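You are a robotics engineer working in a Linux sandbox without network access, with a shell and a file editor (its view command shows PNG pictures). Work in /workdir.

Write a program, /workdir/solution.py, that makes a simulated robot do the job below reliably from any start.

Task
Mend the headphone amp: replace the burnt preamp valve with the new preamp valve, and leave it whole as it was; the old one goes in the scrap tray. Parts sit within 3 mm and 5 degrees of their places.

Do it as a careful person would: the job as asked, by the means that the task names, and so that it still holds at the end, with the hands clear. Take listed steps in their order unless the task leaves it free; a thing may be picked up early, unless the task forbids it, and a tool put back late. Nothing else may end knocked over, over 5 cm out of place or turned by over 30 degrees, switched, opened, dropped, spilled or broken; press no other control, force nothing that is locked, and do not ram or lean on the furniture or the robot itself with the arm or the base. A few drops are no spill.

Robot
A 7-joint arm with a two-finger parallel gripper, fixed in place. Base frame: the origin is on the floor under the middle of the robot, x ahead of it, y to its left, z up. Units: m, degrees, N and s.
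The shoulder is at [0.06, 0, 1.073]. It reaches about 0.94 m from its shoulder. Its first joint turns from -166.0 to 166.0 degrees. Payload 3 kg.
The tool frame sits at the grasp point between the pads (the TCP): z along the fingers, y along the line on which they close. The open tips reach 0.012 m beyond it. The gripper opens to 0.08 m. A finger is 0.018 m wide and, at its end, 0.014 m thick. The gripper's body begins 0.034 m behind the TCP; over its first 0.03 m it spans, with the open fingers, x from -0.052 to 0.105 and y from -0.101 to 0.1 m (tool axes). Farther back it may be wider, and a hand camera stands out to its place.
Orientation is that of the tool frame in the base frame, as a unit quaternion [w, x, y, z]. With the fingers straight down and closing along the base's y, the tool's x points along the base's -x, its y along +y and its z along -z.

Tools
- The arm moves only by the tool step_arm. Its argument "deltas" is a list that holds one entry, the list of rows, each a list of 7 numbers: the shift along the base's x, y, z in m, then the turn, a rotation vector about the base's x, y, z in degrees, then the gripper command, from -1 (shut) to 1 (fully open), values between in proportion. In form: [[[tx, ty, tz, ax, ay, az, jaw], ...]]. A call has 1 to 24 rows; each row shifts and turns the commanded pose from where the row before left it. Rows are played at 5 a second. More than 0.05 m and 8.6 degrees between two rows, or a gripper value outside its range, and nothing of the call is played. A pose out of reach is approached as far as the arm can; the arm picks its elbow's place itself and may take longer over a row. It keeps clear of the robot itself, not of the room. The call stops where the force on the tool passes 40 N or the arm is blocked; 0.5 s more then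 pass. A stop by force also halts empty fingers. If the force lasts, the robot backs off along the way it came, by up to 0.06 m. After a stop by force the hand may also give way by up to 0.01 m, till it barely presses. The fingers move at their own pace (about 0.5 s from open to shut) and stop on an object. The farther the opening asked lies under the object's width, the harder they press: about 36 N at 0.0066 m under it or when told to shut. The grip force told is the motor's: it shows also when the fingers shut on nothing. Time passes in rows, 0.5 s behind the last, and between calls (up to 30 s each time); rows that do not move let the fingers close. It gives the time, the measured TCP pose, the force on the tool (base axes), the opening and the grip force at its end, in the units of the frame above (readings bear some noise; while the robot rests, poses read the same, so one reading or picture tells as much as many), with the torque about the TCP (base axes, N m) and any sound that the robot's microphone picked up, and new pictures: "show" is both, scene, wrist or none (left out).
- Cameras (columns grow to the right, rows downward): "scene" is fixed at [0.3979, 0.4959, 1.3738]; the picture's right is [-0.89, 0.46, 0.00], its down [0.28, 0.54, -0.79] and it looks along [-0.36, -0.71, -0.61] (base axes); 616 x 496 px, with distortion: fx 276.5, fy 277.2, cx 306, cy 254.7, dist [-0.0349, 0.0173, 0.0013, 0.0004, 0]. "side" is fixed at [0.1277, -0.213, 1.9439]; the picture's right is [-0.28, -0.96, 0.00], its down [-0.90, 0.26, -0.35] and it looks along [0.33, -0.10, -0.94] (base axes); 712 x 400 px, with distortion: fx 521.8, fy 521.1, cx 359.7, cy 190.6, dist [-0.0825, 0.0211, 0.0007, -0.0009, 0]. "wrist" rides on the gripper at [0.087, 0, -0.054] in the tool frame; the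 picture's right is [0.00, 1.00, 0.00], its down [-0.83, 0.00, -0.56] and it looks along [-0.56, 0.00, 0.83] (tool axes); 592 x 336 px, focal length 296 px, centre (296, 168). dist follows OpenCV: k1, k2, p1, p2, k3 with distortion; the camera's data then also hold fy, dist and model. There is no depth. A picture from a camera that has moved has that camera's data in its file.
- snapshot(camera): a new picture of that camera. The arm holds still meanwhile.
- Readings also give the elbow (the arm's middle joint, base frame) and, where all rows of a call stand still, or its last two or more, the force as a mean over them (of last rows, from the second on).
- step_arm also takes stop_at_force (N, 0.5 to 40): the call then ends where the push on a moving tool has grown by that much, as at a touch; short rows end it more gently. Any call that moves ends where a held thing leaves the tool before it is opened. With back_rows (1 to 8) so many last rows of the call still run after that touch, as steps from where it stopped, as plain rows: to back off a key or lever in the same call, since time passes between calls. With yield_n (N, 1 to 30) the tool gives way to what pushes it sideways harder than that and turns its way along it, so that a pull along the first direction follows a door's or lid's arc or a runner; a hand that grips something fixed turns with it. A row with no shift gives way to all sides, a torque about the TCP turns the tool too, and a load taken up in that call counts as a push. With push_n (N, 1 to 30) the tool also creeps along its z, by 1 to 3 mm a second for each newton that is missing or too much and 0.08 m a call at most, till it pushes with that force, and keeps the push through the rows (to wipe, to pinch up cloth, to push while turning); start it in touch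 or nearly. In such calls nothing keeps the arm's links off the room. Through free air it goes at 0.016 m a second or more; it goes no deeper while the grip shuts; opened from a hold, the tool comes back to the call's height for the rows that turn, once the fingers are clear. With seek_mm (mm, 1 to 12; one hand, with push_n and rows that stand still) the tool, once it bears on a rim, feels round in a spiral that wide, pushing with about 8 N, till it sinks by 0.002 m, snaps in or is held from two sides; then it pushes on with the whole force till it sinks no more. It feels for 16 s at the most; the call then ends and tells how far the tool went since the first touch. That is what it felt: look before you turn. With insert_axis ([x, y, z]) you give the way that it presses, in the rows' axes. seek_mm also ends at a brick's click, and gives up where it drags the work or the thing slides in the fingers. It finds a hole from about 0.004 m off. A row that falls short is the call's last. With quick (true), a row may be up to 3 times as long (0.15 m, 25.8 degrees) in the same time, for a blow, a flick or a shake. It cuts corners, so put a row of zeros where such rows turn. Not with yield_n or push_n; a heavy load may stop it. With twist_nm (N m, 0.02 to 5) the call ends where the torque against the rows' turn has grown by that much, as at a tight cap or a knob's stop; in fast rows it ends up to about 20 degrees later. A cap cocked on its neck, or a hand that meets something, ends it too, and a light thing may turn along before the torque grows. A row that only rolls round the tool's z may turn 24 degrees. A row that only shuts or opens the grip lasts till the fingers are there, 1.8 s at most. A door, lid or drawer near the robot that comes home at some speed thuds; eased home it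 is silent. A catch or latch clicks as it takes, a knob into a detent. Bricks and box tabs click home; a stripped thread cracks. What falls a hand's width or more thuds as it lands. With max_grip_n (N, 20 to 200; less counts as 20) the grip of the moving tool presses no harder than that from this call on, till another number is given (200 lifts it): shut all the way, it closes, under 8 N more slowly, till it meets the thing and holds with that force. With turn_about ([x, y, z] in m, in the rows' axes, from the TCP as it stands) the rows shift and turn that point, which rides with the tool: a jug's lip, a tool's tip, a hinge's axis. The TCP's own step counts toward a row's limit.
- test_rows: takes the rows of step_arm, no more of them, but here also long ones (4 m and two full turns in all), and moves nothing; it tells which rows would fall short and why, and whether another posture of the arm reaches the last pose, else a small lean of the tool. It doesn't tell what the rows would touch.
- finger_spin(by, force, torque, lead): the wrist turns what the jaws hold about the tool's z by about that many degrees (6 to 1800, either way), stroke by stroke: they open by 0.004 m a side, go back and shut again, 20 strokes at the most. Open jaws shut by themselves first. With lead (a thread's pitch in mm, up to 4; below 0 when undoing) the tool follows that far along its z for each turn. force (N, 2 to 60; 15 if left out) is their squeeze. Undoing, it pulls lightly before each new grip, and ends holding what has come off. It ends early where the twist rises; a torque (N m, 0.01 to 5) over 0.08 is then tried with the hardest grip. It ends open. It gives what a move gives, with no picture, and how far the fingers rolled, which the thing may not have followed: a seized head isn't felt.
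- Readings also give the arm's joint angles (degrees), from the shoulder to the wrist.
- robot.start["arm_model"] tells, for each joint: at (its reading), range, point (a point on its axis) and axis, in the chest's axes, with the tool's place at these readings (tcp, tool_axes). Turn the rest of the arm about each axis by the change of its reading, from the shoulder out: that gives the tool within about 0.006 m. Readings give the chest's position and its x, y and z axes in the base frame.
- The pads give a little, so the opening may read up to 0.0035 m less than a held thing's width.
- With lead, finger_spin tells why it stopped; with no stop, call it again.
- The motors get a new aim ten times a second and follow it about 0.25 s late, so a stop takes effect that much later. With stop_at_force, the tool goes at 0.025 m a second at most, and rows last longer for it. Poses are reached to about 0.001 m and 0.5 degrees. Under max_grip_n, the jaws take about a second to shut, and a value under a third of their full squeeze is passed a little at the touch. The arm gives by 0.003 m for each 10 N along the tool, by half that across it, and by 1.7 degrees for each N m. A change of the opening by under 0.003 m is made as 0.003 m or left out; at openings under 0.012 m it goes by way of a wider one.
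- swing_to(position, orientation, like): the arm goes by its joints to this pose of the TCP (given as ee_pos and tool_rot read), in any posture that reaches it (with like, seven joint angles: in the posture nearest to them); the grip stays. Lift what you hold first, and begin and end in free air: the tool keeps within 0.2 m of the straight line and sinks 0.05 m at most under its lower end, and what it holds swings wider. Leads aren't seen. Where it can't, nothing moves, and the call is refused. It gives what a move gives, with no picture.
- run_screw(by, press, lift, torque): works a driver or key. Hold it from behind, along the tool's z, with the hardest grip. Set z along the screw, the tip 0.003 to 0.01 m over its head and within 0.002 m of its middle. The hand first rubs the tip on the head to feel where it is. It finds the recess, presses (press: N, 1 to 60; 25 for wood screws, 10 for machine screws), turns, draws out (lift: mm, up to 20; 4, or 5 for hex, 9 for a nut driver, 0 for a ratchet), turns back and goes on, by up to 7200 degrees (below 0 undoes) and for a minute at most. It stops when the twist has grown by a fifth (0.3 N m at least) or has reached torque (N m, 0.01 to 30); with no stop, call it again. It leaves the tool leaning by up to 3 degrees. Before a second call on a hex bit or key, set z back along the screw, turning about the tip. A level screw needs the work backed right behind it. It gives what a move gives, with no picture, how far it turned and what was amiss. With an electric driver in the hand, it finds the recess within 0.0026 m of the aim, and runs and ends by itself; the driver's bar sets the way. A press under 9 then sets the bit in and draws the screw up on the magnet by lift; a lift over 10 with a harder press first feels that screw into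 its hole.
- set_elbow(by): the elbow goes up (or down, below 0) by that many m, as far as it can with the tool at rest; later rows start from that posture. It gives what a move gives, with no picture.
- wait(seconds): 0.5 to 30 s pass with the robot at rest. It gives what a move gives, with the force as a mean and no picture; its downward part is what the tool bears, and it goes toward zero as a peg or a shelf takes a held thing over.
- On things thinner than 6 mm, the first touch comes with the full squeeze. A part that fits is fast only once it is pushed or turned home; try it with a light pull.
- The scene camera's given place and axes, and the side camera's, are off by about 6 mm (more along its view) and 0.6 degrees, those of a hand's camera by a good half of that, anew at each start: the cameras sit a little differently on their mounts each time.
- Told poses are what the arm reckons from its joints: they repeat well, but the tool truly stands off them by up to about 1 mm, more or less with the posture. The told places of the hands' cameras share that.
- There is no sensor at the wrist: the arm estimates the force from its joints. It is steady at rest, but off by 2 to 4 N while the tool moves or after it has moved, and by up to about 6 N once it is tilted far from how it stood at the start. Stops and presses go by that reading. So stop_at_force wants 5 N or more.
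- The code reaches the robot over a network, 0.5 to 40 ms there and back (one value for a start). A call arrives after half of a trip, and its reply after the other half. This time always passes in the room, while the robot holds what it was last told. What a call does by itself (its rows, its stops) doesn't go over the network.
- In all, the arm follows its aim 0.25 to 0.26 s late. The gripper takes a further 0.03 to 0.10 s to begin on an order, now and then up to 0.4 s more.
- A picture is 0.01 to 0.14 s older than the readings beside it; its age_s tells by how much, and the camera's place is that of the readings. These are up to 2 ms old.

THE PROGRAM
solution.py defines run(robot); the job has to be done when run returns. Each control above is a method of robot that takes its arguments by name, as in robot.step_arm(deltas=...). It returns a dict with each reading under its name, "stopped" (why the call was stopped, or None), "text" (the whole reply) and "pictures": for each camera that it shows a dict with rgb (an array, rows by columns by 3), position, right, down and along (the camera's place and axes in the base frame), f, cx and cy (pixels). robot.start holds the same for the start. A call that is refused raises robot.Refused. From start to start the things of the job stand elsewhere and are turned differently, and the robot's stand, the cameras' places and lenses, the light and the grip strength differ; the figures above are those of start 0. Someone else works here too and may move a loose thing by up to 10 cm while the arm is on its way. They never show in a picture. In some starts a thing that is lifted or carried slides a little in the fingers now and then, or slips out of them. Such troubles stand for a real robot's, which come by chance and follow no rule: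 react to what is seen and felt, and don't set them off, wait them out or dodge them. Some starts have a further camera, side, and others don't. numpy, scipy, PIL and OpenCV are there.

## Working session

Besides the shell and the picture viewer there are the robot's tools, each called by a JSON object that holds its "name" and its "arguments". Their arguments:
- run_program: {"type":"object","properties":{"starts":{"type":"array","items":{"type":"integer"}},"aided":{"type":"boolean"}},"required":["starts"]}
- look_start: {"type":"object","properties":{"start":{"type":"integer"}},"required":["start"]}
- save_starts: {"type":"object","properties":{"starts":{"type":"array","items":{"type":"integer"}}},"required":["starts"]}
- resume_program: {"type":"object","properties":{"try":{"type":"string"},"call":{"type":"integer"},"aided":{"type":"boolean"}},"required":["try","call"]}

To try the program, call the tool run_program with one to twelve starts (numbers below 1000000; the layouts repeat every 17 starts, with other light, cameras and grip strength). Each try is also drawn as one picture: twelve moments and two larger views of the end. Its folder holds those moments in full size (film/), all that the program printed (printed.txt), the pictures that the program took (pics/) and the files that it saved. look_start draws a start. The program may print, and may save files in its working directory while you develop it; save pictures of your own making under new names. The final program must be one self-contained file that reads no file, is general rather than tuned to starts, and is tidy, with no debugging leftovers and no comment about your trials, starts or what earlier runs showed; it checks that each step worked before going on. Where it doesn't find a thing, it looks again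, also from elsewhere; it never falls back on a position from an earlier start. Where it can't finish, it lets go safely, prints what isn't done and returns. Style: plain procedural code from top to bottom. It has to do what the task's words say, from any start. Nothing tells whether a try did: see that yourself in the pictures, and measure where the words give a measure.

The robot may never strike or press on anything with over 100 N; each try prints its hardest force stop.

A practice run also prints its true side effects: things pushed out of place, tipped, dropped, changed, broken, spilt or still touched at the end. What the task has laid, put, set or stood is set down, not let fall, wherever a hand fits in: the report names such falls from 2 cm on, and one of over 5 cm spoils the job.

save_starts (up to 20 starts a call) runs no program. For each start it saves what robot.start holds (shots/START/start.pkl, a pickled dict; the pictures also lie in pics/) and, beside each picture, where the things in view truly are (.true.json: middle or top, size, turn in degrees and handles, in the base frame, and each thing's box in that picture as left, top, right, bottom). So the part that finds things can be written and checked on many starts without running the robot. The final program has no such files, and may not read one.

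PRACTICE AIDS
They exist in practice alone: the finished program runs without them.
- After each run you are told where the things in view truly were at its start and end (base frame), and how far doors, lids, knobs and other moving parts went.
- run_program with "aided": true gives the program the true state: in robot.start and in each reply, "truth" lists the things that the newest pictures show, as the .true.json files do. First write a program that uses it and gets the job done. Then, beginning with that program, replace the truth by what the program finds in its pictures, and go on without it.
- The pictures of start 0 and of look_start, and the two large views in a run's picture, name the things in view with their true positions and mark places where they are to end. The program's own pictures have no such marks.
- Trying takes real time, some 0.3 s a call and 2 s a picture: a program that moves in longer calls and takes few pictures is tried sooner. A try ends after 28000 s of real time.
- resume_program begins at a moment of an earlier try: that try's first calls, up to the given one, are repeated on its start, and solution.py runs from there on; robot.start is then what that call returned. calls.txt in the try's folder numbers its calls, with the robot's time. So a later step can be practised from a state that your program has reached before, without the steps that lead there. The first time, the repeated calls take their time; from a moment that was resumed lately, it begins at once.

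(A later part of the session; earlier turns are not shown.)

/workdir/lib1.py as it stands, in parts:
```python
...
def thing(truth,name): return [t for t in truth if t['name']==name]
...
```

```bash
mkdir -p /workdir/src; cd /workdir/src; cat > a_models.py <<'E'
"""Mend the headphone amp: swap the burnt preamp valve for the new one.

The new valve is first stood up in the holder on its board, so that it can be taken from
above. Then guard and shield are set aside, the burnt valve is laid in the scrap tray, and
new valve, shield and guard go onto the amp. Everything is found with the hand camera, by
matching simple solid models of the parts to colours and edges.
"""
import itertools

import cv2
import numpy as np
from scipy.spatial import ConvexHull
from scipy.spatial.transform import Rotation

TABLE = 0.74  # height of the bench top
UP = np.array([0.0, 0.0, 1.0])

S = {}       # the robot, its last reading, the camera's mount, the map of the bench
PLACE = {}   # thing -> (frame, pose in it); a frame is "room", "tool" or another thing


class Trouble(Exception):
    """A step did not go as planned; the job is taken up again from a fresh look."""


# ---------------------------------------------------------------- poses (4 x 4, metres)

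inv = np.linalg.inv


def unit(v):
    return np.asarray(v, float) / np.linalg.norm(v, axis=-1, keepdims=True)


def pose(shift=(0, 0, 0), turn=(0, 0, 0)):
    """A pose from a position and a rotation vector in degrees."""
    T = np.eye(4)
    T[:3, :3] = cv2.Rodrigues(np.radians(np.array(turn, float)))[0]
    T[:3, 3] = shift
    return T


def yawed(degrees):
    return pose(turn=(0, 0, degrees))


def raised(T, height):
    return pose((0, 0, height)) @ T


def carry(T, points):
    return np.asarray(points) @ T[:3, :3].T + T[:3, 3]


def turn_between(A, B):
    return Rotation.from_matrix(B[:3, :3] @ A[:3, :3].T).as_rotvec(degrees=True)


def heading(v):
    return np.degrees(np.arctan2(v[1], v[0]))


def lean(T):
    """The angle between a pose's z axis and the vertical."""
    return np.degrees(np.arccos(np.clip(T[2, 2], -1, 1)))


def where(name, tool=None):
    """The pose of a thing in the room."""
    if name == "room":
        return np.eye(4)
    if name == "tool":
        return S["tool"] if tool is None else tool
    frame, T = PLACE[name]
    return where(frame, tool) @ T


def middle(name):
    return carry(where(name), MIDDLE[name])


def riding_on(name):
    """A thing and all that sits on it."""
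    return [name] + [n for n, (frame, _) in PLACE.items() if frame == name]


def held():
    return next(iter(riding_on("tool")[1:]), None)


# ---------------------------------------------------------------- the parts (millimetres)

def block(x, y, z, rounding=0):
    corners = np.array(list(itertools.product(
        *[(min(side) + rounding, max(side) - rounding) for side in (x, y, z)])), float)
    if not rounding:
        return corners
    ball = unit([v for v in itertools.product(range(3), repeat=3) if max(v) == 2])
    return np.vstack([c + rounding * ball * np.sign(c - corners.mean(0)) for c in corners])


def lathe(profile, x=0, y=0, sides=24):
    """A round body about an upright axis, from (height, radius) pairs."""
    a = np.arange(sides) * 2 * np.pi / sides
    return np.vstack([np.c_[x + r * np.cos(a), y + r * np.sin(a), np.full(sides, z)]
                      for z, r in profile])


def drum(bottom, top, radius, x=0, y=0):
    return lathe([(bottom, radius), (top, radius)], x, y)


def bar(y, z):
    return lathe([(-84.5, 1.7), (84.5, 1.7)], y, z, 12)[:, [2, 0, 1]]


def solid(paint, points):
    """The convex hull of the points, with its planes and edges, in metres."""
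    points = points / 1000
    hull = ConvexHull(points)
    normals = hull.equations[:, :3]
    edges = np.array([[*np.delete(face, k), i, j]
                      for i, face in enumerate(hull.simplices)
                      for k, j in enumerate(hull.neighbors[i])
                      if j > i and normals[i] @ normals[j] < 0.9999])
    centre = points.mean(0)
    return dict(paint=paint, ends=points[edges[:, :2]], sides=normals[edges[:, 2:]],
                planes=np.unique(hull.equations.round(7), axis=0), points=points,
                centre=centre, radius=np.linalg.norm(points - centre, axis=1).max())


def valve(body, cap):
    return [("black", lathe([(0, 2.2), (2.5, 3.9), (8, 3.9)])), ("black", drum(8, 18.5, 10.6)),
            (body, drum(18.5, 41, 10.5)), (cap, lathe([(41, 10.5), (48.5, 10.5), (55.6, 7.8)]))]


def shapes():
    """Each thing stands on z = 0. The amp's origin is under its preamp socket, y to its back."""
    amp = [("brass", block((-99.6, 99.6), (-38.8, 91), (4.5, 49.9), 2)),
           ("blue", drum(50, 85.3, 11.6, 0, 68)),
           ("knob", drum(-50.8, -38.8, 11.4, 68.2, 26.6)[:, [0, 2, 1]]),
           ("china", drum(50, 59, 12.2)), ("bore", drum(58, 59.05, 4.2))]
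    guard = [("black", bar(0, 88.1)), ("handle", block((-21.6, 21.6), (-5.8, 5.8), (90, 111), 2))]
    board = [("ply", block((-41, 41), (-41, 41), (0, 6))),
             ("table", drum(6, 18, 14.1)), ("hole", drum(17, 18.05, 4.2))]
    tray = [("red", block((-51, 51), (-46, 46), (0, 4)))]
    for s in (-1, 1):
        amp += [("walnut", block((s * 99.6, s * 107.3), (-39.2, 91.5), (3.7, 51.1))),
                ("black", block((s * 36.3, s * 87.8), (46.4, 85.7), (45, 92), 6.2)),
                ("chrome", block((s * 80.7, s * 89.8), (-31.7, 31.7), (50, 57))),
                ("china", drum(50, 58.6, 12.2, s * 52)), ("black", drum(58.6, 68.8, 13, s * 52)),
                ("glass", drum(68.8, 108, 13.1, s * 52)),
                ("chrome", lathe([(108, 13.1), (113.8, 13.1), (122.5, 9.6)], s * 52)),
                ("chrome", drum(122.5, 127, 1.5, s * 52))]
        guard += [("black", block((s * 84.5, s * 87.7), (-27.9, 27.9), (0, 91.9)))]
        guard += [("black", bar(s * 25, 21.9 + 22.1 * k)) for k in range(4)]
        board += [("table", block((s * 41, s * 45), (-45, 45), (0, 9))),
                  ("table", block((-41, 41), (s * 41, s * 45), (0, 9)))]
        tray += [("red", block((s * 51, s * 54.5), (-46, 46), (0, 24.5))),
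                 ("red", block((-51, 51), (s * 46, s * 49.5), (0, 24.5)))]
    shield = [("mirror", drum(0, 65.9, 15.6)), ("lid", drum(65.9, 66, 15.6)),
              ("bore", drum(65, 66.05, 7.1))]
    pad = block((-11, 11), (-2, 17), (-12, 13))
    finger = [("finger", pad),
              ("finger", np.vstack([pad[pad[:, 2] < 0], block((-13, 13), (0, 30), (-40, -30))]))]
    return dict(amp=amp, guard=guard, shield=shield, board=board, tray=tray, finger=finger,
                new=valve("glass", "chrome"), old=valve("soot", "white"))


MODEL = {name: [solid(*part) for part in parts] for name, parts in shapes().items()}
POINTS = {name: np.vstack([s["points"] for s in model]) for name, model in MODEL.items()}
MIDDLE = {name: (p.min(0) + p.max(0)) / 2 for name, p in POINTS.items()}
TITLE = dict(amp="amp", guard="valve guard", shield="valve shield", board="valve board",
             tray="scrap tray", new="new valve", old="burnt valve")

# Height of each part's foot over the bench when it is home on the amp, or in the board's holder.
SEAT = dict(guard=0.05, shield=0.05, old=0.051, new=0.051)
HOLDER_SEAT = 0.010

# Colours relative to the bench, as logarithms of (brightness, red/green, green/blue): mean, spread.
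COLOUR = dict(
    table=((0, 0, 0), (0.4, 0.055, 0.11)), brass=((0, -0.17, -0.14), (0.45, 0.05, 0.09)),
    black=((-0.9, -0.2, -0.32), (0.38, 0.07, 0.1)), blue=((-0.57, -0.36, -0.8), (0.45, 0.11, 0.22)),
    walnut=((-0.55, 0.05, -0.07), (0.3, 0.07, 0.12)), knob=((-0.7, -0.08, -0.19), (0.3, 0.08, 0.12)),
    handle=((-0.4, 0.06, -0.06), (0.35, 0.09, 0.12)), glass=((-0.35, -0.21, -0.3), (0.28, 0.06, 0.1)),
    chrome=((-0.35, -0.17, -0.27), (0.5, 0.09, 0.14)), lid=((0.1, -0.21, -0.29), (0.45, 0.06, 0.09)),
    hole=((-0.9, 0.02, -0.03), (0.45, 0.15, 0.18)), bore=((-0.8, -0.17, -0.22), (0.45, 0.1, 0.15)),
    ply=((0.25, -0.13, -0.13), (0.25, 0.04, 0.06)), red=((-0.5, 0.7, -0.3), (0.45, 0.25, 0.1)),
    china=((0.2, -0.19, -0.25), (0.35, 0.05, 0.08)), white=((0.35, -0.19, -0.25), (0.35, 0.07, 0.1)),
    soot=((-0.9, -0.03, -0.03), (0.4, 0.1, 0.15)))
TO_TONES = np.array([[1 / 3, 1 / 3, 1 / 3], [1, -1, 0], [0, 1, -1]])
LOG_RGB = {paint: inv(TO_TONES) @ mean for paint, (mean, _) in COLOUR.items()}
E
cat > b_vision.py <<'E'


# ---------------------------------------------------------------- pictures and models

# How far a fit may move a thing along, and turn it about, the axes of its frame (mm, degrees).
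ON_BENCH = (30, 30, 0.03, 0.003, 0.003, 20)
FREE = (15, 15, 5, 10, 10, 20)
IN_FINGERS = (3, 0.1, 3, 0.05, 4, 0.05)
MOUNT_SLACK = (2, 2, 3, 0.2, 0.2, 0.2)


def camera(view):
    return view["tool"] @ S["mount"]


def project(view, cam, points):
    q = carry(inv(cam), points)
    return q[..., :2] / np.maximum(q[..., 2:], 1e-3) * view["f"] + view["centre"]


def rays(view, pixels):
    along = np.c_[(pixels - view["centre"]) / view["f"], np.ones(len(pixels))]
    return unit(along) @ camera(view)[:3, :3].T


def sample(image, pixels):
    """Values of an image at an array of pixel positions; 0 outside of it."""
    grid = pixels.reshape(len(pixels), -1, 2).astype(np.float32)
    return cv2.remap(image, grid, None, cv2.INTER_LINEAR).reshape(pixels.shape[:-1] + image.shape[2:])


def scene(view, names):
    """Models and poses of these things, and of the fingers, when the picture was taken."""
    fingers = [view["tool"] @ yawed(a) @ pose((0, view["gap"] / 2, 0)) for a in (0, 180)]
    return ([(MODEL[n], where(n, view["tool"])) for n in names]
            + [(MODEL["finger"], T) for T in fingers])


def cast(bodies, eye, directions):
    """Distance to, and paint of, what each ray meets first."""
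    depth = np.full(len(directions), np.inf)
    paint = np.full(len(directions), "table", dtype="U8")
    for model, T in bodies:
        origin, d = carry(inv(T), eye), directions @ T[:3, :3]
        for s in model:
            m = s["centre"] - origin
            near = np.flatnonzero(m @ m - (d @ m) ** 2 < s["radius"] ** 2)
            if len(near):
                slope = d[near] @ s["planes"][:, :3].T + 1e-12
                t = -(s["planes"] @ [*origin, 1]) / slope
                enter = np.where(slope < 0, t, 0).max(1)
                hit = (enter < np.where(slope > 0, t, np.inf).min(1)) & (enter < depth[near])
                depth[near[hit]], paint[near[hit]] = enter[hit], s["paint"]
    return depth, paint


def outline(view, name):
    """Points on the visible borders between the paints of a thing and of what sits on it.

    Gives the points in the room, the borders' normals in the picture and the paints either side.
    """
    cam = camera(view)
    eye = cam[:3, 3]
    points, tangents = [], []
    for model, T in scene(view, riding_on(name))[:-2]:
        for s in model:
            facing = np.einsum("ekj,ej->ek", s["sides"], carry(inv(T), eye) - s["ends"][:, 0]) > 0
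            sharp = (s["sides"][:, 0] * s["sides"][:, 1]).sum(1) < 0.5
            ends = carry(T, s["ends"][(facing[:, 0] != facing[:, 1]) | (facing.all(1) & sharp)])
            length = np.linalg.norm(np.diff(project(view, cam, ends), axis=1)[:, 0], axis=1).clip(0, 900)
            marks = np.arange(1, length.sum(), 1 if s["radius"] < 0.008 else 2.5)
            i = np.searchsorted(length.cumsum(), marks)
            back = (length.cumsum()[i] - marks) / length[i]
            points.append(ends[i, 1] - back[:, None] * (ends[i, 1] - ends[i, 0]))
            tangents.append(unit(ends[i, 1] - ends[i, 0]))
    points, tangents = np.vstack(points), np.vstack(tangents)
    pixels = project(view, cam, points)
    inside = ((pixels > 4) & (pixels < np.array(view["rgb"].shape[1::-1]) - 5)).all(1)
    points, tangents, pixels = points[inside], tangents[inside], pixels[inside]
    normals = unit(project(view, cam, points + 1e-4 * tangents) - pixels)[:, ::-1] * [1, -1]
    depth, paint = cast(scene(view, PLACE), eye,
                        rays(view, np.vstack([pixels - normals, pixels + normals, pixels])))
    depth, paint = depth.reshape(3, -1), paint.reshape(3, -1)
    seen = ((depth[2] > np.linalg.norm(points - eye, axis=1) - 0.0015)
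            & (paint != "finger").all(0) & (paint[0] != paint[1]))
    return points[seen], normals[seen], paint[:2, seen]


def find_edges(view, pixels, normals, paints, reach):
    """For each outline point, the offset along its normal to the matching edge, and its weight."""
    offsets = np.arange(-reach - 1.5, reach + 1.6, 0.5)
    across = offsets[:, None, None] * normals[:, None, None]
    along = np.array([[-1], [0], [1]]) * (normals[:, ::-1] * [1, -1])[:, None, None]
    profile = sample(view["rgb"], pixels[:, None, None] + across + along).mean(2)
    change = (profile[:, 4:] - profile[:, :-4]) / (profile.mean(1, keepdims=True) + 8)
    offsets = offsets[3:-3]
    before, after = [np.array([LOG_RGB.get(p, np.full(3, np.nan)) for p in side]) for side in paints]
    known = np.linalg.norm(after - before, axis=1) > 0.7
    strength = np.linalg.norm(change, axis=2)
    strength[known] = np.einsum("nsc,nc->ns", change[known], unit((after - before)[known]))
    left, centre, right = strength[:, :-2], strength[:, 1:-1], strength[:, 2:]
    peaks = ((centre >= left) & (centre > right)) * np.sqrt(centre.clip(0, 0.8))
    rows = np.arange(len(pixels))
    expected = np.zeros(len(pixels))
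    if reach > 4:  # the shift of the whole outline on which most points agree
        shifts = np.array([s for s in itertools.product(range(-reach, reach + 1), repeat=2)
                           if np.hypot(*s) <= reach])
        votes = cv2.GaussianBlur(peaks, (9, 1), 2)[rows, np.rint(2 * (shifts @ normals.T + reach)).astype(int)]
        expected = normals @ shifts[votes.sum(1).argmax()]
    best = (peaks * np.exp(-0.7 * ((offsets - expected[:, None]) / min(reach, 4)) ** 2)).argmax(1)
    a, b, c = left[rows, best], centre[rows, best], right[rows, best]
    between = 0.25 * np.clip((a - c) / np.minimum(a - 2 * b + c, -1e-6), -1, 1)
    return offsets[best] + between, (peaks[rows, best] > 0) * np.clip((b - 0.05) / 0.2, 0, 1)


def fit(name, views, slack, reaches=(10, 6, 3, 2, 2), calibrate=False):
    """Move a thing (and the camera's mount) till its outline lies on the pictures' edges.

    Returns the share of the outline that is borne out.
    """
    frame, start = PLACE[name]
    pivot, mount = pose(carry(start, MIDDLE[name])), S["mount"]
    slack = np.array(slack + (MOUNT_SLACK if calibrate else ()))

    def placed(x):
        return pivot @ pose(x[:3] / 1000, x[3:6]) @ inv(pivot) @ start

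    def mounted(x):
        return mount @ pose(x[6:9] / 1000, x[9:]) if calibrate else mount

    def misses(x):
        return np.concatenate([
            ((project(view, view["tool"] @ mounted(x), carry(where(frame, view["tool"]) @ placed(x), own))
              - target) * normals).sum(1) for view, own, target, normals, _ in matches])

    x = np.zeros(len(slack))
    for reach in reaches:
        matches = []
        for view in views:
            points, normals, paints = outline(view, name)
            if len(points) > 10:
                pixels = project(view, camera(view), points)
                offsets, weights = find_edges(view, pixels, normals, paints, reach)
                matches.append((view, carry(inv(where(name, view["tool"])), points),
                                pixels + offsets[:, None] * normals, normals, weights))
        if not matches:
            return 0.0
        weights = np.concatenate([m[-1] for m in matches])
        for scale in (reach, reach / 2, reach / 3):
            miss = misses(x)
            J = np.column_stack([(misses(x + 0.01 * e) - miss) / 0.01 for e in np.eye(len(x))])
            weighted = J.T * (weights / (1 + (miss / scale) ** 2))
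            x = x - np.linalg.solve(weighted @ J + np.diag(slack ** -2.0), weighted @ miss + x / slack ** 2)
        PLACE[name], S["mount"] = (frame, placed(x)), mounted(x)
    return float(np.mean(weights * (np.abs(misses(x)) < 1.2)))


# ---------------------------------------------------------------- searching by colour

def tones(view):
    return np.log(cv2.GaussianBlur(view["rgb"], (0, 0), 0.8) + 8) @ TO_TONES.T


def learn_bench_colour(views):
    """The bench is the commonest wooden colour in the pictures."""
    pixels = np.vstack([tones(view)[::4, ::4].reshape(-1, 3) for view in views])
    colour = np.array([4.6, 0.33, 0.46])
    for _ in range(12):
        weights = np.exp(-0.5 * (((pixels - colour) / (0.35, 0.05, 0.08)) ** 2).sum(1))
        colour = weights @ pixels / weights.sum()
    S["bench colour"] = colour


def likeness(view, paint):
    """Per pixel, how much it looks like this paint (0 to 1) and whether the hand leaves it in view."""
    if "open" not in view:
        height, width = view["rgb"].shape[:2]
        grid = np.stack(np.meshgrid(np.arange(1.5, width, 4), np.arange(1.5, height, 4)), -1)
        depth, _ = cast(scene(view, view["held"]), camera(view)[:3, 3], rays(view, grid.reshape(-1, 2)))
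        free = cv2.erode(np.isinf(depth).reshape(grid.shape[:2]).astype(np.float32), np.ones((3, 3)))
        view["open"] = cv2.resize(free, (width, height))
        view["tones"] = tones(view) - S["bench colour"]
    mean, spread = COLOUR[paint]
    like = np.exp(-0.35 * (((view["tones"] - mean) / spread) ** 2).sum(2))
    return np.dstack([like * view["open"], view["open"]]).astype(np.float32)


def colour_match(name, views):
    """How well a thing's paints agree with the pictures where it is thought to be (0 to 1)."""
    found = {}
    for view in views:
        pixels = project(view, camera(view), carry(where(name, view["tool"]), POINTS[name]))
        low, high = np.clip([pixels.min(0), pixels.max(0)], 1, np.array(view["rgb"].shape[1::-1]) - 2)
        pixels = np.linspace(low, high, 50)
        pixels = np.stack(np.meshgrid(*pixels.T), -1).reshape(-1, 2)
        eye, directions = camera(view)[:3, 3], rays(view, pixels)
        depth, paints = cast(scene(view, PLACE), eye, directions)
        own = cast(scene(view, [name])[:1], eye, directions)[0]
        for paint in set(paints[np.isfinite(own) & (own <= depth)]) & set(COLOUR):
            mean, spread = COLOUR[paint]
            seen = sample(tones(view), pixels[(paints == paint) & (own <= depth) & np.isfinite(own)])
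            found.setdefault(paint, []).extend(
                np.exp(-0.35 * (((seen - S["bench colour"] - mean) / spread) ** 2).sum(1)))
    shares = [np.mean(like) + 0.02 for like in found.values() if len(like) > 20]
    return float(np.exp(np.mean(np.log(shares)))) if shares else 0.0


def plan_grid(centre, radius, step):
    axis = np.arange(-radius, radius, step)
    return np.stack(np.meshgrid(centre[0] + axis, centre[1] + axis, indexing="ij"), -1)


def on_plane(view, image, grid, height):
    """A picture as it falls on a level plane."""
    return sample(image, project(view, camera(view), np.dstack([grid, np.full(grid.shape[:2], height)])))


def stencil(name, stance):
    """For each paint, some points where it shows from above; also the bench around the thing."""
    bodies = [(MODEL[n], stance @ inv(where(name)) @ where(n)) for n in riding_on(name)]
    corners = carry(stance, POINTS[name])
    spots = np.linspace(corners.min(0) - 0.012, corners.max(0) + 0.012, 70)
    spots = np.stack(np.meshgrid(spots[:, 0], spots[:, 1], [TABLE]), -1).reshape(-1, 3)
    eye = corners.mean(0) + 5 * UP
    directions = unit(spots - eye)
    depth, paints = cast(bodies, eye, directions)
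    bare = np.isinf(depth).reshape(70, 70).astype(np.uint8)
    paints[(bare > cv2.erode(bare, np.ones((5, 5)))).ravel()] = "border"
    spots[np.isfinite(depth)] = (eye + directions * depth[:, None])[np.isfinite(depth)]
    pick = np.random.default_rng(0).permutation
    return {paint: pick(spots[paints == paint])[:24] for paint in sorted(set(paints) & set(COLOUR))
            if (paints == paint).sum() > 15}


def search(name, views, stances, centre, radius, count=4):
    """The poses near the centre at which the thing's colours match best, in any of its stances."""
    step = 0.004 if np.ptp(POINTS[name], axis=0).max() > 0.1 else 0.0025
    pad = int(np.ptp(POINTS[name], axis=0).max() / step) + 8
    grid = plan_grid(centre, radius + pad * step, step)
    size = len(grid) - 2 * pad
    pictures, layers = {}, {}

    def layer(paint, height):
        if paint not in pictures:
            pictures[paint] = [likeness(view, paint) for view in views]
        if (paint, height) not in layers:
            total = sum(on_plane(v, p, grid, height) for v, p in zip(views, pictures[paint]))
            layers[paint, height] = (total[..., 0] + 0.02) / (total[..., 1] + 0.3)
        return layers[paint, height]

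    best, chosen = np.full((size, size), -np.inf), np.zeros((size, size), int)
    turned = []
    for stance in stances:
        spots = stencil(name, stance)
        for yaw in range(0, 360, 10):
            score = 0
            for paint, points in spots.items():
                cells = np.rint(carry(yawed(yaw), points)[:, :2] / step).astype(int) + pad
                score += np.log(sum(layer(paint, round(z / 0.008) * 0.008)[i:i + size, j:j + size]
                                    for (i, j), z in zip(cells, points[:, 2])) / len(points)) / len(spots)
            chosen[score > best] = len(turned)
            best = np.maximum(best, score)
            turned.append(yawed(yaw) @ stance)
    grid = grid[pad:-pad, pad:-pad]
    found = []
    for _ in range(count):
        cell = np.unravel_index(best.argmax(), best.shape)
        found.append(pose((*grid[cell], 0)) @ turned[chosen[cell]])
        best[np.linalg.norm(grid - grid[cell], axis=2) < 4 * step] = -np.inf
    return found
E
cd /workdir; cat > off.py <<'E'
import pickle,json,glob,time,sys,os
exec(open('src/a_models.py').read()); exec(open('src/b_vision.py').read())
np.set_printoptions(precision=2, suppress=True, linewidth=170)
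CAM_R=Rotation.from_matrix(np.array([[0,1,0],[-0.827,0,-0.5622],[-0.5622,0,0.827]]).T).as_matrix()
MOUNT0=pose([0.0866,0,-0.0536]); MOUNT0[:3,:3]=CAM_R
def load(f):
    d=pickle.load(open(f,'rb')); pic=d['pic']; T=pose(d['p'])
    T[:3,:3]=Rotation.from_matrix(np.array([pic['right'],pic['down'],pic['along']]).T@CAM_R.T).as_matrix()
    return dict(rgb=pic['rgb'].astype('f4'),tool=T,gap=d['gap'],f=pic['f'],centre=np.array([pic['cx'],pic['cy']])-.5,held=[],truth=d['truth'])
def dT(A,B): return np.r_[(B[:3,3]-A[:3,3])*1000,turn_between(A,B)]
def draw(view,names,sc=2):
    im=cv2.resize((255*(view['rgb'][...,::-1]/255)**.7).astype('u1'),None,fx=sc,fy=sc,interpolation=cv2.INTER_CUBIC)
    for k in names:
        for u in project(view,camera(view),outline(view,k)[0]): cv2.circle(im,tuple(np.round((u+.5)*sc-.5).astype(int)),0 if sc<3 else 1,(0,255,0),-1)
    return im
E
cat > t2.py <<'E'
exec(open('off.py').read())
_,cam,GG=pickle.load(open('tmp/d3.pkl','rb'))
STAND=pose((0,0,TABLE)); LIE=pose((-0.03,0,TABLE+0.015),(0,90,0))
for s in (0,1,2,4,5,6,7,8):
    ref={}
    for run,names,th in GG:
        if run==s: ref.update(th)
    R=f'runs/006_start{s}/'; V=[load(R+f'sv{i}.pkl') for i in range(4)]; S['mount']=MOUNT0; S['tool']=np.eye(4); PLACE.clear(); learn_bench_colour(V); print('==',s,S['bench colour'])
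    for name,st in (('amp',STAND),('tray',STAND),('board',STAND),('new',LIE)):
        PLACE[name]=('room',st)
        if name=='amp':
            for k in ('guard','shield'): PLACE[k]=('amp',pose((0,0,SEAT[k])))
        t=time.time(); C=search(name,V,[st],(0.5,0),0.8); t=time.time()-t; out=[]
        for T in C:
            PLACE[name]=('room',T); e0=np.linalg.norm(middle(name)-carry(ref[name],MIDDLE[name]))*1000
            sup=fit(name,V,FREE if name=='new' else ON_BENCH,(5,3,2)); cm=colour_match(name,V); e=np.linalg.norm(middle(name)-carry(ref[name],MIDDLE[name]))*1000
            out.append((sup*cm,where(name),f'{e0:.0f}>{e:.0f} {sup:.2f} {cm:.2f}'))
        PLACE[name]=('room',max(out,key=lambda x:x[0])[1]); print(name,f'{t:.1f}s',[o[2] for o in out])
        if name=='amp':
            A=[load(R+f'a{i}.pkl') for i in range(4)]; sup=fit('amp',A,ON_BENCH,(14,8,5,3,2,2),True); print('   cal',round(sup,2),round(colour_match('amp',A),2),dT(np.eye(4),inv(MOUNT0)@S['mount']),cam[s],dT(ref['amp'],where('amp'))[[0,1,5]])
    N=[load(R+f'n{i}.pkl') for i in range(4)]
    for name in ('board','tray','new'):
        sup=fit(name,N,FREE if name=='new' else ON_BENCH); print('   ',name,round(sup,2),round(colour_match(name,N),2),(middle(name)-carry(ref[name],MIDDLE[name]))*1000,round(np.degrees(np.arccos(min(1,where(name)[:3,2]@ref[name][:3,2]))),1),end='')
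    print()
E
time OMP_NUM_THREADS=1 python3 t2.py 2>&1 | grep -v Warn
```

```text
== 0 [4.76 0.32 0.48]
amp 1.1s ['10>8 0.74 0.44', '11>9 0.32 0.42', '22>20 0.23 0.26', '30>28 0.26 0.31']
   cal 0.84 0.57 [ 4.97  2.91 -1.7  -0.17  0.19 -0.27] [ 3.85  2.57 -1.27 -0.23  0.4  -0.53] [ 0.06  0.06 -0.38]
tray 0.2s ['15>9 0.31 0.72', '14>13 0.46 0.67', '31>31 0.13 0.60', '12>13 0.18 0.72']
board 0.7s ['1>2 0.87 0.62', '18>18 0.21 0.43', '50>52 0.12 0.46', '57>55 0.09 0.42']
new 1.0s ['497>501 0.19 0.72', '503>507 0.23 0.67', '491>496 0.18 0.67', '478>483 0.26 0.75']
    board 0.81 0.61 [-0.11 -0.    0.  ] 0.0    tray 0.44 0.71 [ 5.62  5.12 -0.  ] 0.0    new 0.0 0.0 [ 439.25 -200.27   -2.46] 171.4
== 1 [4.54 0.37 0.52]
amp 1.0s ['12>7 0.73 0.45', '20>17 0.39 0.34', '19>17 0.40 0.31', '43>47 0.25 0.22']
   cal 0.88 0.54 [-2.57  3.25  1.49 -0.27  0.05 -0.05] [-2.12  2.84  1.56 -0.37 -0.05  0.02] [-0.04  0.01  0.16]
tray 0.2s ['32>30 0.22 0.54', '20>22 0.35 0.59', '25>20 0.29 0.59', '27>21 0.41 0.62']
board 0.7s ['14>9 0.43 0.44', '16>7 0.53 0.54', '15>14 0.39 0.55', '52>52 0.27 0.53']
new 1.0s ['5>2 0.70 0.58', '372>367 0.42 0.43', '369>365 0.29 0.46', '13>5 0.68 0.53']
    board 0.94 0.66 [ 0.02  0.13 -0.01] 0.0    tray 0.42 0.52 [-16.7   14.84  -0.01] 0.0    new 0.75 0.56 [-0.06 -0.13  0.05] 0.2
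== 2 [4.6  0.33 0.48]
amp 1.1s ['5>4 0.63 0.49', '23>23 0.37 0.33', '15>14 0.33 0.32', '33>36 0.25 0.25']
   cal 0.84 0.55 [-3.93  1.33 -0.33  0.04 -0.15  0.07] [-3.83  1.41 -0.41  0.08 -0.17  0.2 ] [0.09 0.05 0.15]
tray 0.2s ['13>14 0.30 0.70', '24>24 0.22 0.63', '27>20 0.26 0.62', '24>17 0.18 0.64']
board 0.8s ['52>50 0.30 0.41', '41>36 0.37 0.42', '53>54 0.30 0.52', '2>2 0.93 0.61']
new 1.0s ['395>392 0.42 0.72', '387>388 0.54 0.66', '402>406 0.61 0.64', '405>407 0.43 0.54']
    board 0.91 0.65 [ 0.2  -0.05  0.  ] 0.0    tray 0.45 0.65 [-0.42 -6.74  0.  ] 0.0    new 0.0 0.0 [-209.43 -348.22    0.72] 63.6
== 4 [4.77 0.28 0.42]
amp 1.1s ['14>14 0.24 0.23', '18>19 0.20 0.28', '38>40 0.22 0.21', '52>53 0.23 0.20']
   cal 0.2 0.23 [ 3.31 -0.43 -0.73 -0.03 -0.41 -0.38] [ 0.91 -0.68  6.31 -0.29  0.13  0.36] [ 0.61  0.11 64.17]
tray 0.2s ['16>12 0.26 0.65', '27>21 0.18 0.58', '36>33 0.23 0.54', '32>28 0.16 0.48']
board 0.7s ['7>9 0.53 0.53', '6>7 0.36 0.52', '47>50 0.16 0.46', '51>51 0.25 0.47']
new 1.0s ['885>887 0.37 0.47', '897>903 0.55 0.41', '553>548 0.41 0.67', '908>913 0.57 0.58']
    board 0.63 0.68 [-0.25  2.59 -0.03] 0.0    tray 0.32 0.7 [-1.39 -4.14 -0.  ] 0.0    new 0.0 0.0 [-39.04 912.45   4.83] 98.1
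== 5 [4.68 0.29 0.46]
amp 1.0s ['5>4 0.46 0.55', '17>14 0.32 0.41', '15>12 0.40 0.47', '21>17 0.37 0.35']
   cal 0.87 0.45 [-0.08 -2.17 -2.08  0.42  0.3   0.23] [-0.49 -2.34 -2.17  0.39  0.39  0.1 ] [-0.02 -0.01 -0.17]
tray 0.2s ['23>17 0.28 0.55', '24>17 0.20 0.54', '22>18 0.27 0.55', '34>35 0.09 0.44']
board 0.7s ['1>1 0.97 0.61', '53>54 0.31 0.47', '52>52 0.28 0.48', '17>13 0.42 0.44']
new 1.0s ['5>4 0.63 0.57', '773>773 0.78 0.59', '647>641 0.43 0.51', '12>8 0.48 0.49']
    board 0.92 0.63 [ 0.   -0.04  0.01] 0.0    tray 0.25 0.47 [-13.15 -11.31  -0.  ] 0.0    new 0.0 0.0 [-51.29 771.62  -3.73] 8.6
== 6 [4.62 0.32 0.43]
amp 1.0s ['6>2 0.69 0.50', '18>14 0.41 0.38', '20>18 0.37 0.38', '26>25 0.40 0.33']
   cal 0.9 0.49 [ 0.86  0.75 -6.46  0.06 -0.18 -0.05] [ 0.11  0.07 -6.47 -0.06 -0.03 -0.18] [ 0.08 -0.04 -0.16]
tray 0.2s ['22>21 0.34 0.57', '25>28 0.33 0.54', '13>11 0.37 0.61', '38>43 0.33 0.45']
board 0.7s ['2>1 0.96 0.63', '15>8 0.52 0.44', '16>15 0.32 0.48', '52>54 0.29 0.49']
new 1.0s ['589>599 0.49 0.53', '679>680 0.31 0.68', '1>2 0.83 0.62', '689>694 0.40 0.66']
    board 0.97 0.69 [-0.06  0.05  0.01] 0.0    tray 0.34 0.59 [ 0.64  0.78 -0.01] 0.0    new 0.79 0.61 [ 0.03 -0.17  0.42] 0.8
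== 7 [4.73 0.27 0.44]
amp 1.0s ['10>11 0.51 0.40', '1>4 0.36 0.31', '26>24 0.32 0.34', '16>14 0.30 0.30']
   cal 0.82 0.53 [ 2.88 -0.48 -2.13  0.17  0.48  0.05] [ 3.53 -1.01 -2.16 -0.01  0.36  0.13] [-0.02 -0.26  0.18]
tray 0.2s ['24>18 0.25 0.65', '17>11 0.37 0.72', '21>16 0.28 0.68', '34>27 0.16 0.59']
board 0.7s ['6>1 0.91 0.77', '54>51 0.32 0.47', '54>51 0.35 0.49', '50>53 0.23 0.49']
new 1.0s ['438>438 0.00 0.00', '331>330 0.66 0.33', '315>315 0.00 0.00', '433>433 0.00 0.00']
    board 0.9 0.59 [ 0.02  0.31 -0.04] 0.0    tray 0.53 0.67 [-0.14  0.22 -0.02] 0.0    new 0.0 0.0 [-287.08  163.2     5.57] 6.8
== 8 [4.56 0.34 0.45]
amp 1.0s ['7>12 0.62 0.41', '10>12 0.42 0.34', '10>8 0.35 0.32', '24>23 0.32 0.26']
   cal 0.64 0.52 [ 0.69 -3.04  3.01  0.51 -0.71  0.05] [-2.58 -2.73  4.44  0.61 -0.1   0.14] [0.57 0.22 0.34]
tray 0.2s ['22>20 0.36 0.66', '23>23 0.19 0.62', '16>9 0.52 0.72', '24>23 0.17 0.57']
board 0.7s ['14>18 0.41 0.41', '4>5 0.88 0.59', '17>14 0.29 0.42', '24>26 0.42 0.40']
new 1.0s ['630>630 0.33 0.32', '6>4 0.80 0.54', '636>639 0.47 0.42', '620>622 0.43 0.33']
    board 0.91 0.63 [-0.23 -0.11  0.02] 0.0    tray 0.75 0.7 [-0.82  0.06  0.01] 0.0    new 0.74 0.63 [-0.14 -0.05  0.78] 0.3
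real	0m49.987s
user	0m49.308s
sys	0m2.993s
```

```bash
cd /workdir && ls -la . src && cat src/a_models.py
```

```text
.:
total 104
drwxr-xr-x  8 agent agent 4096 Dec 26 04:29 .
drwxr-xr-x 22 root  root  4096 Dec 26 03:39 ..
-rw-r--r--  1 agent agent 4584 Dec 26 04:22 dims.py
-rw-r--r--  1 agent agent 2718 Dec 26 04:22 dims2.py
-rw-r--r--  1 agent agent 2650 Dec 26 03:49 lib0.py
-rw-r--r--  1 agent agent 4498 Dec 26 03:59 lib1.py
-rw-r--r--  1 agent agent  609 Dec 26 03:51 mont.py
-rw-r--r--  1 agent agent 1048 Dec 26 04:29 off.py
-rw-r--r--  1 agent agent 1175 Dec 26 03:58 ortho.py
-rw-r--r--  1 agent agent  888 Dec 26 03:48 ov.py
drwxr-xr-x  2 agent agent 4096 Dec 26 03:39 pics
-rw-r--r--  1 agent agent 1413 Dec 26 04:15 rect.py
drwxr-xr-x 14 agent agent 4096 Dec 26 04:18 runs
drwxr-xr-x 19 agent agent 4096 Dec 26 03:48 shots
-rw-r--r--  1 agent agent 5410 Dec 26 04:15 solution.py
drwxr-xr-x  2 agent agent 4096 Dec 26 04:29 src
drwxr-xr-x  3 agent agent 4096 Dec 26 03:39 start0
-rw-r--r--  1 agent agent 2433 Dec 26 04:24 t1.py
-rw-r--r--  1 agent agent 1807 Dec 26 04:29 t2.py
drwxr-xr-x  2 agent agent 4096 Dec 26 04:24 tmp
-rw-r--r--  1 agent agent 8944 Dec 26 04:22 vis0.py

src:
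total 32
drwxr-xr-x 2 agent agent  4096 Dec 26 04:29 .
drwxr-xr-x 8 agent agent  4096 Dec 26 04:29 ..
-rw-r--r-- 1 agent agent  8143 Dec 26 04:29 a_models.py
-rw-r--r-- 1 agent agent 13453 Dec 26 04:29 b_vision.py
"""Mend the headphone amp: swap the burnt preamp valve for the new one.

The new valve is first stood up in the holder on its board, so that it can be taken from
above. Then guard and shield are set aside, the burnt valve is laid in the scrap tray, and
new valve, shield and guard go onto the amp. Everything is found with the hand camera, by
matching simple solid models of the parts to colours and edges.
"""
import itertools

import cv2
import numpy as np
from scipy.spatial import ConvexHull
from scipy.spatial.transform import Rotation

TABLE = 0.74  # height of the bench top
UP = np.array([0.0, 0.0, 1.0])

S = {}       # the robot, its last reading, the camera's mount, the map of the bench
PLACE = {}   # thing -> (frame, pose in it); a frame is "room", "tool" or another thing


class Trouble(Exception):
    """A step did not go as planned; the job is taken up again from a fresh look."""


# ---------------------------------------------------------------- poses (4 x 4, metres)

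inv = np.linalg.inv


def unit(v):
    return np.asarray(v, float) / np.linalg.norm(v, axis=-1, keepdims=True)


def pose(shift=(0, 0, 0), turn=(0, 0, 0)):
    """A pose from a position and a rotation vector in degrees."""
    T = np.eye(4)
    T[:3, :3] = cv2.Rodrigues(np.radians(np.array(turn, float)))[0]
    T[:3, 3] = shift
    return T


def yawed(degrees):
    return pose(turn=(0, 0, degrees))


def raised(T, height):
    return pose((0, 0, height)) @ T


def carry(T, points):
    return np.asarray(points) @ T[:3, :3].T + T[:3, 3]


def turn_between(A, B):
    return Rotation.from_matrix(B[:3, :3] @ A[:3, :3].T).as_rotvec(degrees=True)


def heading(v):
    return np.degrees(np.arctan2(v[1], v[0]))


def lean(T):
    """The angle between a pose's z axis and the vertical."""
    return np.degrees(np.arccos(np.clip(T[2, 2], -1, 1)))


def where(name, tool=None):
    """The pose of a thing in the room."""
    if name == "room":
        return np.eye(4)
    if name == "tool":
        return S["tool"] if tool is None else tool
    frame, T = PLACE[name]
    return where(frame, tool) @ T


def middle(name):
    return carry(where(name), MIDDLE[name])


def riding_on(name):
    """A thing and all that sits on it."""
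    return [name] + [n for n, (frame, _) in PLACE.items() if frame == name]


def held():
    return next(iter(riding_on("tool")[1:]), None)


# ---------------------------------------------------------------- the parts (millimetres)

def block(x, y, z, rounding=0):
    corners = np.array(list(itertools.product(
        *[(min(side) + rounding, max(side) - rounding) for side in (x, y, z)])), float)
    if not rounding:
        return corners
    ball = unit([v for v in itertools.product(range(3), repeat=3) if max(v) == 2])
    return np.vstack([c + rounding * ball * np.sign(c - corners.mean(0)) for c in corners])


def lathe(profile, x=0, y=0, sides=24):
    """A round body about an upright axis, from (height, radius) pairs."""
    a = np.arange(sides) * 2 * np.pi / sides
    return np.vstack([np.c_[x + r * np.cos(a), y + r * np.sin(a), np.full(sides, z)]
                      for z, r in profile])


def drum(bottom, top, radius, x=0, y=0):
    return lathe([(bottom, radius), (top, radius)], x, y)


def bar(y, z):
    return lathe([(-84.5, 1.7), (84.5, 1.7)], y, z, 12)[:, [2, 0, 1]]


def solid(paint, points):
    """The convex hull of the points, with its planes and edges, in metres."""
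    points = points / 1000
    hull = ConvexHull(points)
    normals = hull.equations[:, :3]
    edges = np.array([[*np.delete(face, k), i, j]
                      for i, face in enumerate(hull.simplices)
                      for k, j in enumerate(hull.neighbors[i])
                      if j > i and normals[i] @ normals[j] < 0.9999])
    centre = points.mean(0)
    return dict(paint=paint, ends=points[edges[:, :2]], sides=normals[edges[:, 2:]],
                planes=np.unique(hull.equations.round(7), axis=0), points=points,
                centre=centre, radius=np.linalg.norm(points - centre, axis=1).max())


def valve(body, cap):
    return [("black", lathe([(0, 2.2), (2.5, 3.9), (8, 3.9)])), ("black", drum(8, 18.5, 10.6)),
            (body, drum(18.5, 41, 10.5)), (cap, lathe([(41, 10.5), (48.5, 10.5), (55.6, 7.8)]))]


def shapes():
    """Each thing stands on z = 0. The amp's origin is under its preamp socket, y to its back."""
    amp = [("brass", block((-99.6, 99.6), (-38.8, 91), (4.5, 49.9), 2)),
           ("blue", drum(50, 85.3, 11.6, 0, 68)),
           ("knob", drum(-50.8, -38.8, 11.4, 68.2, 26.6)[:, [0, 2, 1]]),
           ("china", drum(50, 59, 12.2)), ("bore", drum(58, 59.05, 4.2))]
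    guard = [("black", bar(0, 88.1)), ("handle", block((-21.6, 21.6), (-5.8, 5.8), (90, 111), 2))]
    board = [("ply", block((-41, 41), (-41, 41), (0, 6))),
             ("table", drum(6, 18, 14.1)), ("hole", drum(17, 18.05, 4.2))]
    tray = [("red", block((-51, 51), (-46, 46), (0, 4)))]
    for s in (-1, 1):
        amp += [("walnut", block((s * 99.6, s * 107.3), (-39.2, 91.5), (3.7, 51.1))),
                ("black", block((s * 36.3, s * 87.8), (46.4, 85.7), (45, 92), 6.2)),
                ("chrome", block((s * 80.7, s * 89.8), (-31.7, 31.7), (50, 57))),
                ("china", drum(50, 58.6, 12.2, s * 52)), ("black", drum(58.6, 68.8, 13, s * 52)),
                ("glass", drum(68.8, 108, 13.1, s * 52)),
                ("chrome", lathe([(108, 13.1), (113.8, 13.1), (122.5, 9.6)], s * 52)),
                ("chrome", drum(122.5, 127, 1.5, s * 52))]
        guard += [("black", block((s * 84.5, s * 87.7), (-27.9, 27.9), (0, 91.9)))]
        guard += [("black", bar(s * 25, 21.9 + 22.1 * k)) for k in range(4)]
        board += [("table", block((s * 41, s * 45), (-45, 45), (0, 9))),
                  ("table", block((-41, 41), (s * 41, s * 45), (0, 9)))]
        tray += [("red", block((s * 51, s * 54.5), (-46, 46), (0, 24.5))),
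                 ("red", block((-51, 51), (s * 46, s * 49.5), (0, 24.5)))]
    shield = [("mirror", drum(0, 65.9, 15.6)), ("lid", drum(65.9, 66, 15.6)),
              ("bore", drum(65, 66.05, 7.1))]
    pad = block((-11, 11), (-2, 17), (-12, 13))
    finger = [("finger", pad),
              ("finger", np.vstack([pad[pad[:, 2] < 0], block((-13, 13), (0, 30), (-40, -30))]))]
    return dict(amp=amp, guard=guard, shield=shield, board=board, tray=tray, finger=finger,
                new=valve("glass", "chrome"), old=valve("soot", "white"))


MODEL = {name: [solid(*part) for part in parts] for name, parts in shapes().items()}
POINTS = {name: np.vstack([s["points"] for s in model]) for name, model in MODEL.items()}
MIDDLE = {name: (p.min(0) + p.max(0)) / 2 for name, p in POINTS.items()}
TITLE = dict(amp="amp", guard="valve guard", shield="valve shield", board="valve board",
             tray="scrap tray", new="new valve", old="burnt valve")

# Height of each part's foot over the bench when it is home on the amp, or in the board's holder.
SEAT = dict(guard=0.05, shield=0.05, old=0.051, new=0.051)
HOLDER_SEAT = 0.010

# Colours relative to the bench, as logarithms of (brightness, red/green, green/blue): mean, spread.
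COLOUR = dict(
    table=((0, 0, 0), (0.4, 0.055, 0.11)), brass=((0, -0.17, -0.14), (0.45, 0.05, 0.09)),
    black=((-0.9, -0.2, -0.32), (0.38, 0.07, 0.1)), blue=((-0.57, -0.36, -0.8), (0.45, 0.11, 0.22)),
    walnut=((-0.55, 0.05, -0.07), (0.3, 0.07, 0.12)), knob=((-0.7, -0.08, -0.19), (0.3, 0.08, 0.12)),
    handle=((-0.4, 0.06, -0.06), (0.35, 0.09, 0.12)), glass=((-0.35, -0.21, -0.3), (0.28, 0.06, 0.1)),
    chrome=((-0.35, -0.17, -0.27), (0.5, 0.09, 0.14)), lid=((0.1, -0.21, -0.29), (0.45, 0.06, 0.09)),
    hole=((-0.9, 0.02, -0.03), (0.45, 0.15, 0.18)), bore=((-0.8, -0.17, -0.22), (0.45, 0.1, 0.15)),
    ply=((0.25, -0.13, -0.13), (0.25, 0.04, 0.06)), red=((-0.5, 0.7, -0.3), (0.45, 0.25, 0.1)),
    china=((0.2, -0.19, -0.25), (0.35, 0.05, 0.08)), white=((0.35, -0.19, -0.25), (0.35, 0.07, 0.1)),
    soot=((-0.9, -0.03, -0.03), (0.4, 0.1, 0.15)))
TO_TONES = np.array([[1 / 3, 1 / 3, 1 / 3], [1, -1, 0], [0, 1, -1]])
LOG_RGB = {paint: inv(TO_TONES) @ mean for paint, (mean, _) in COLOUR.items()}
```

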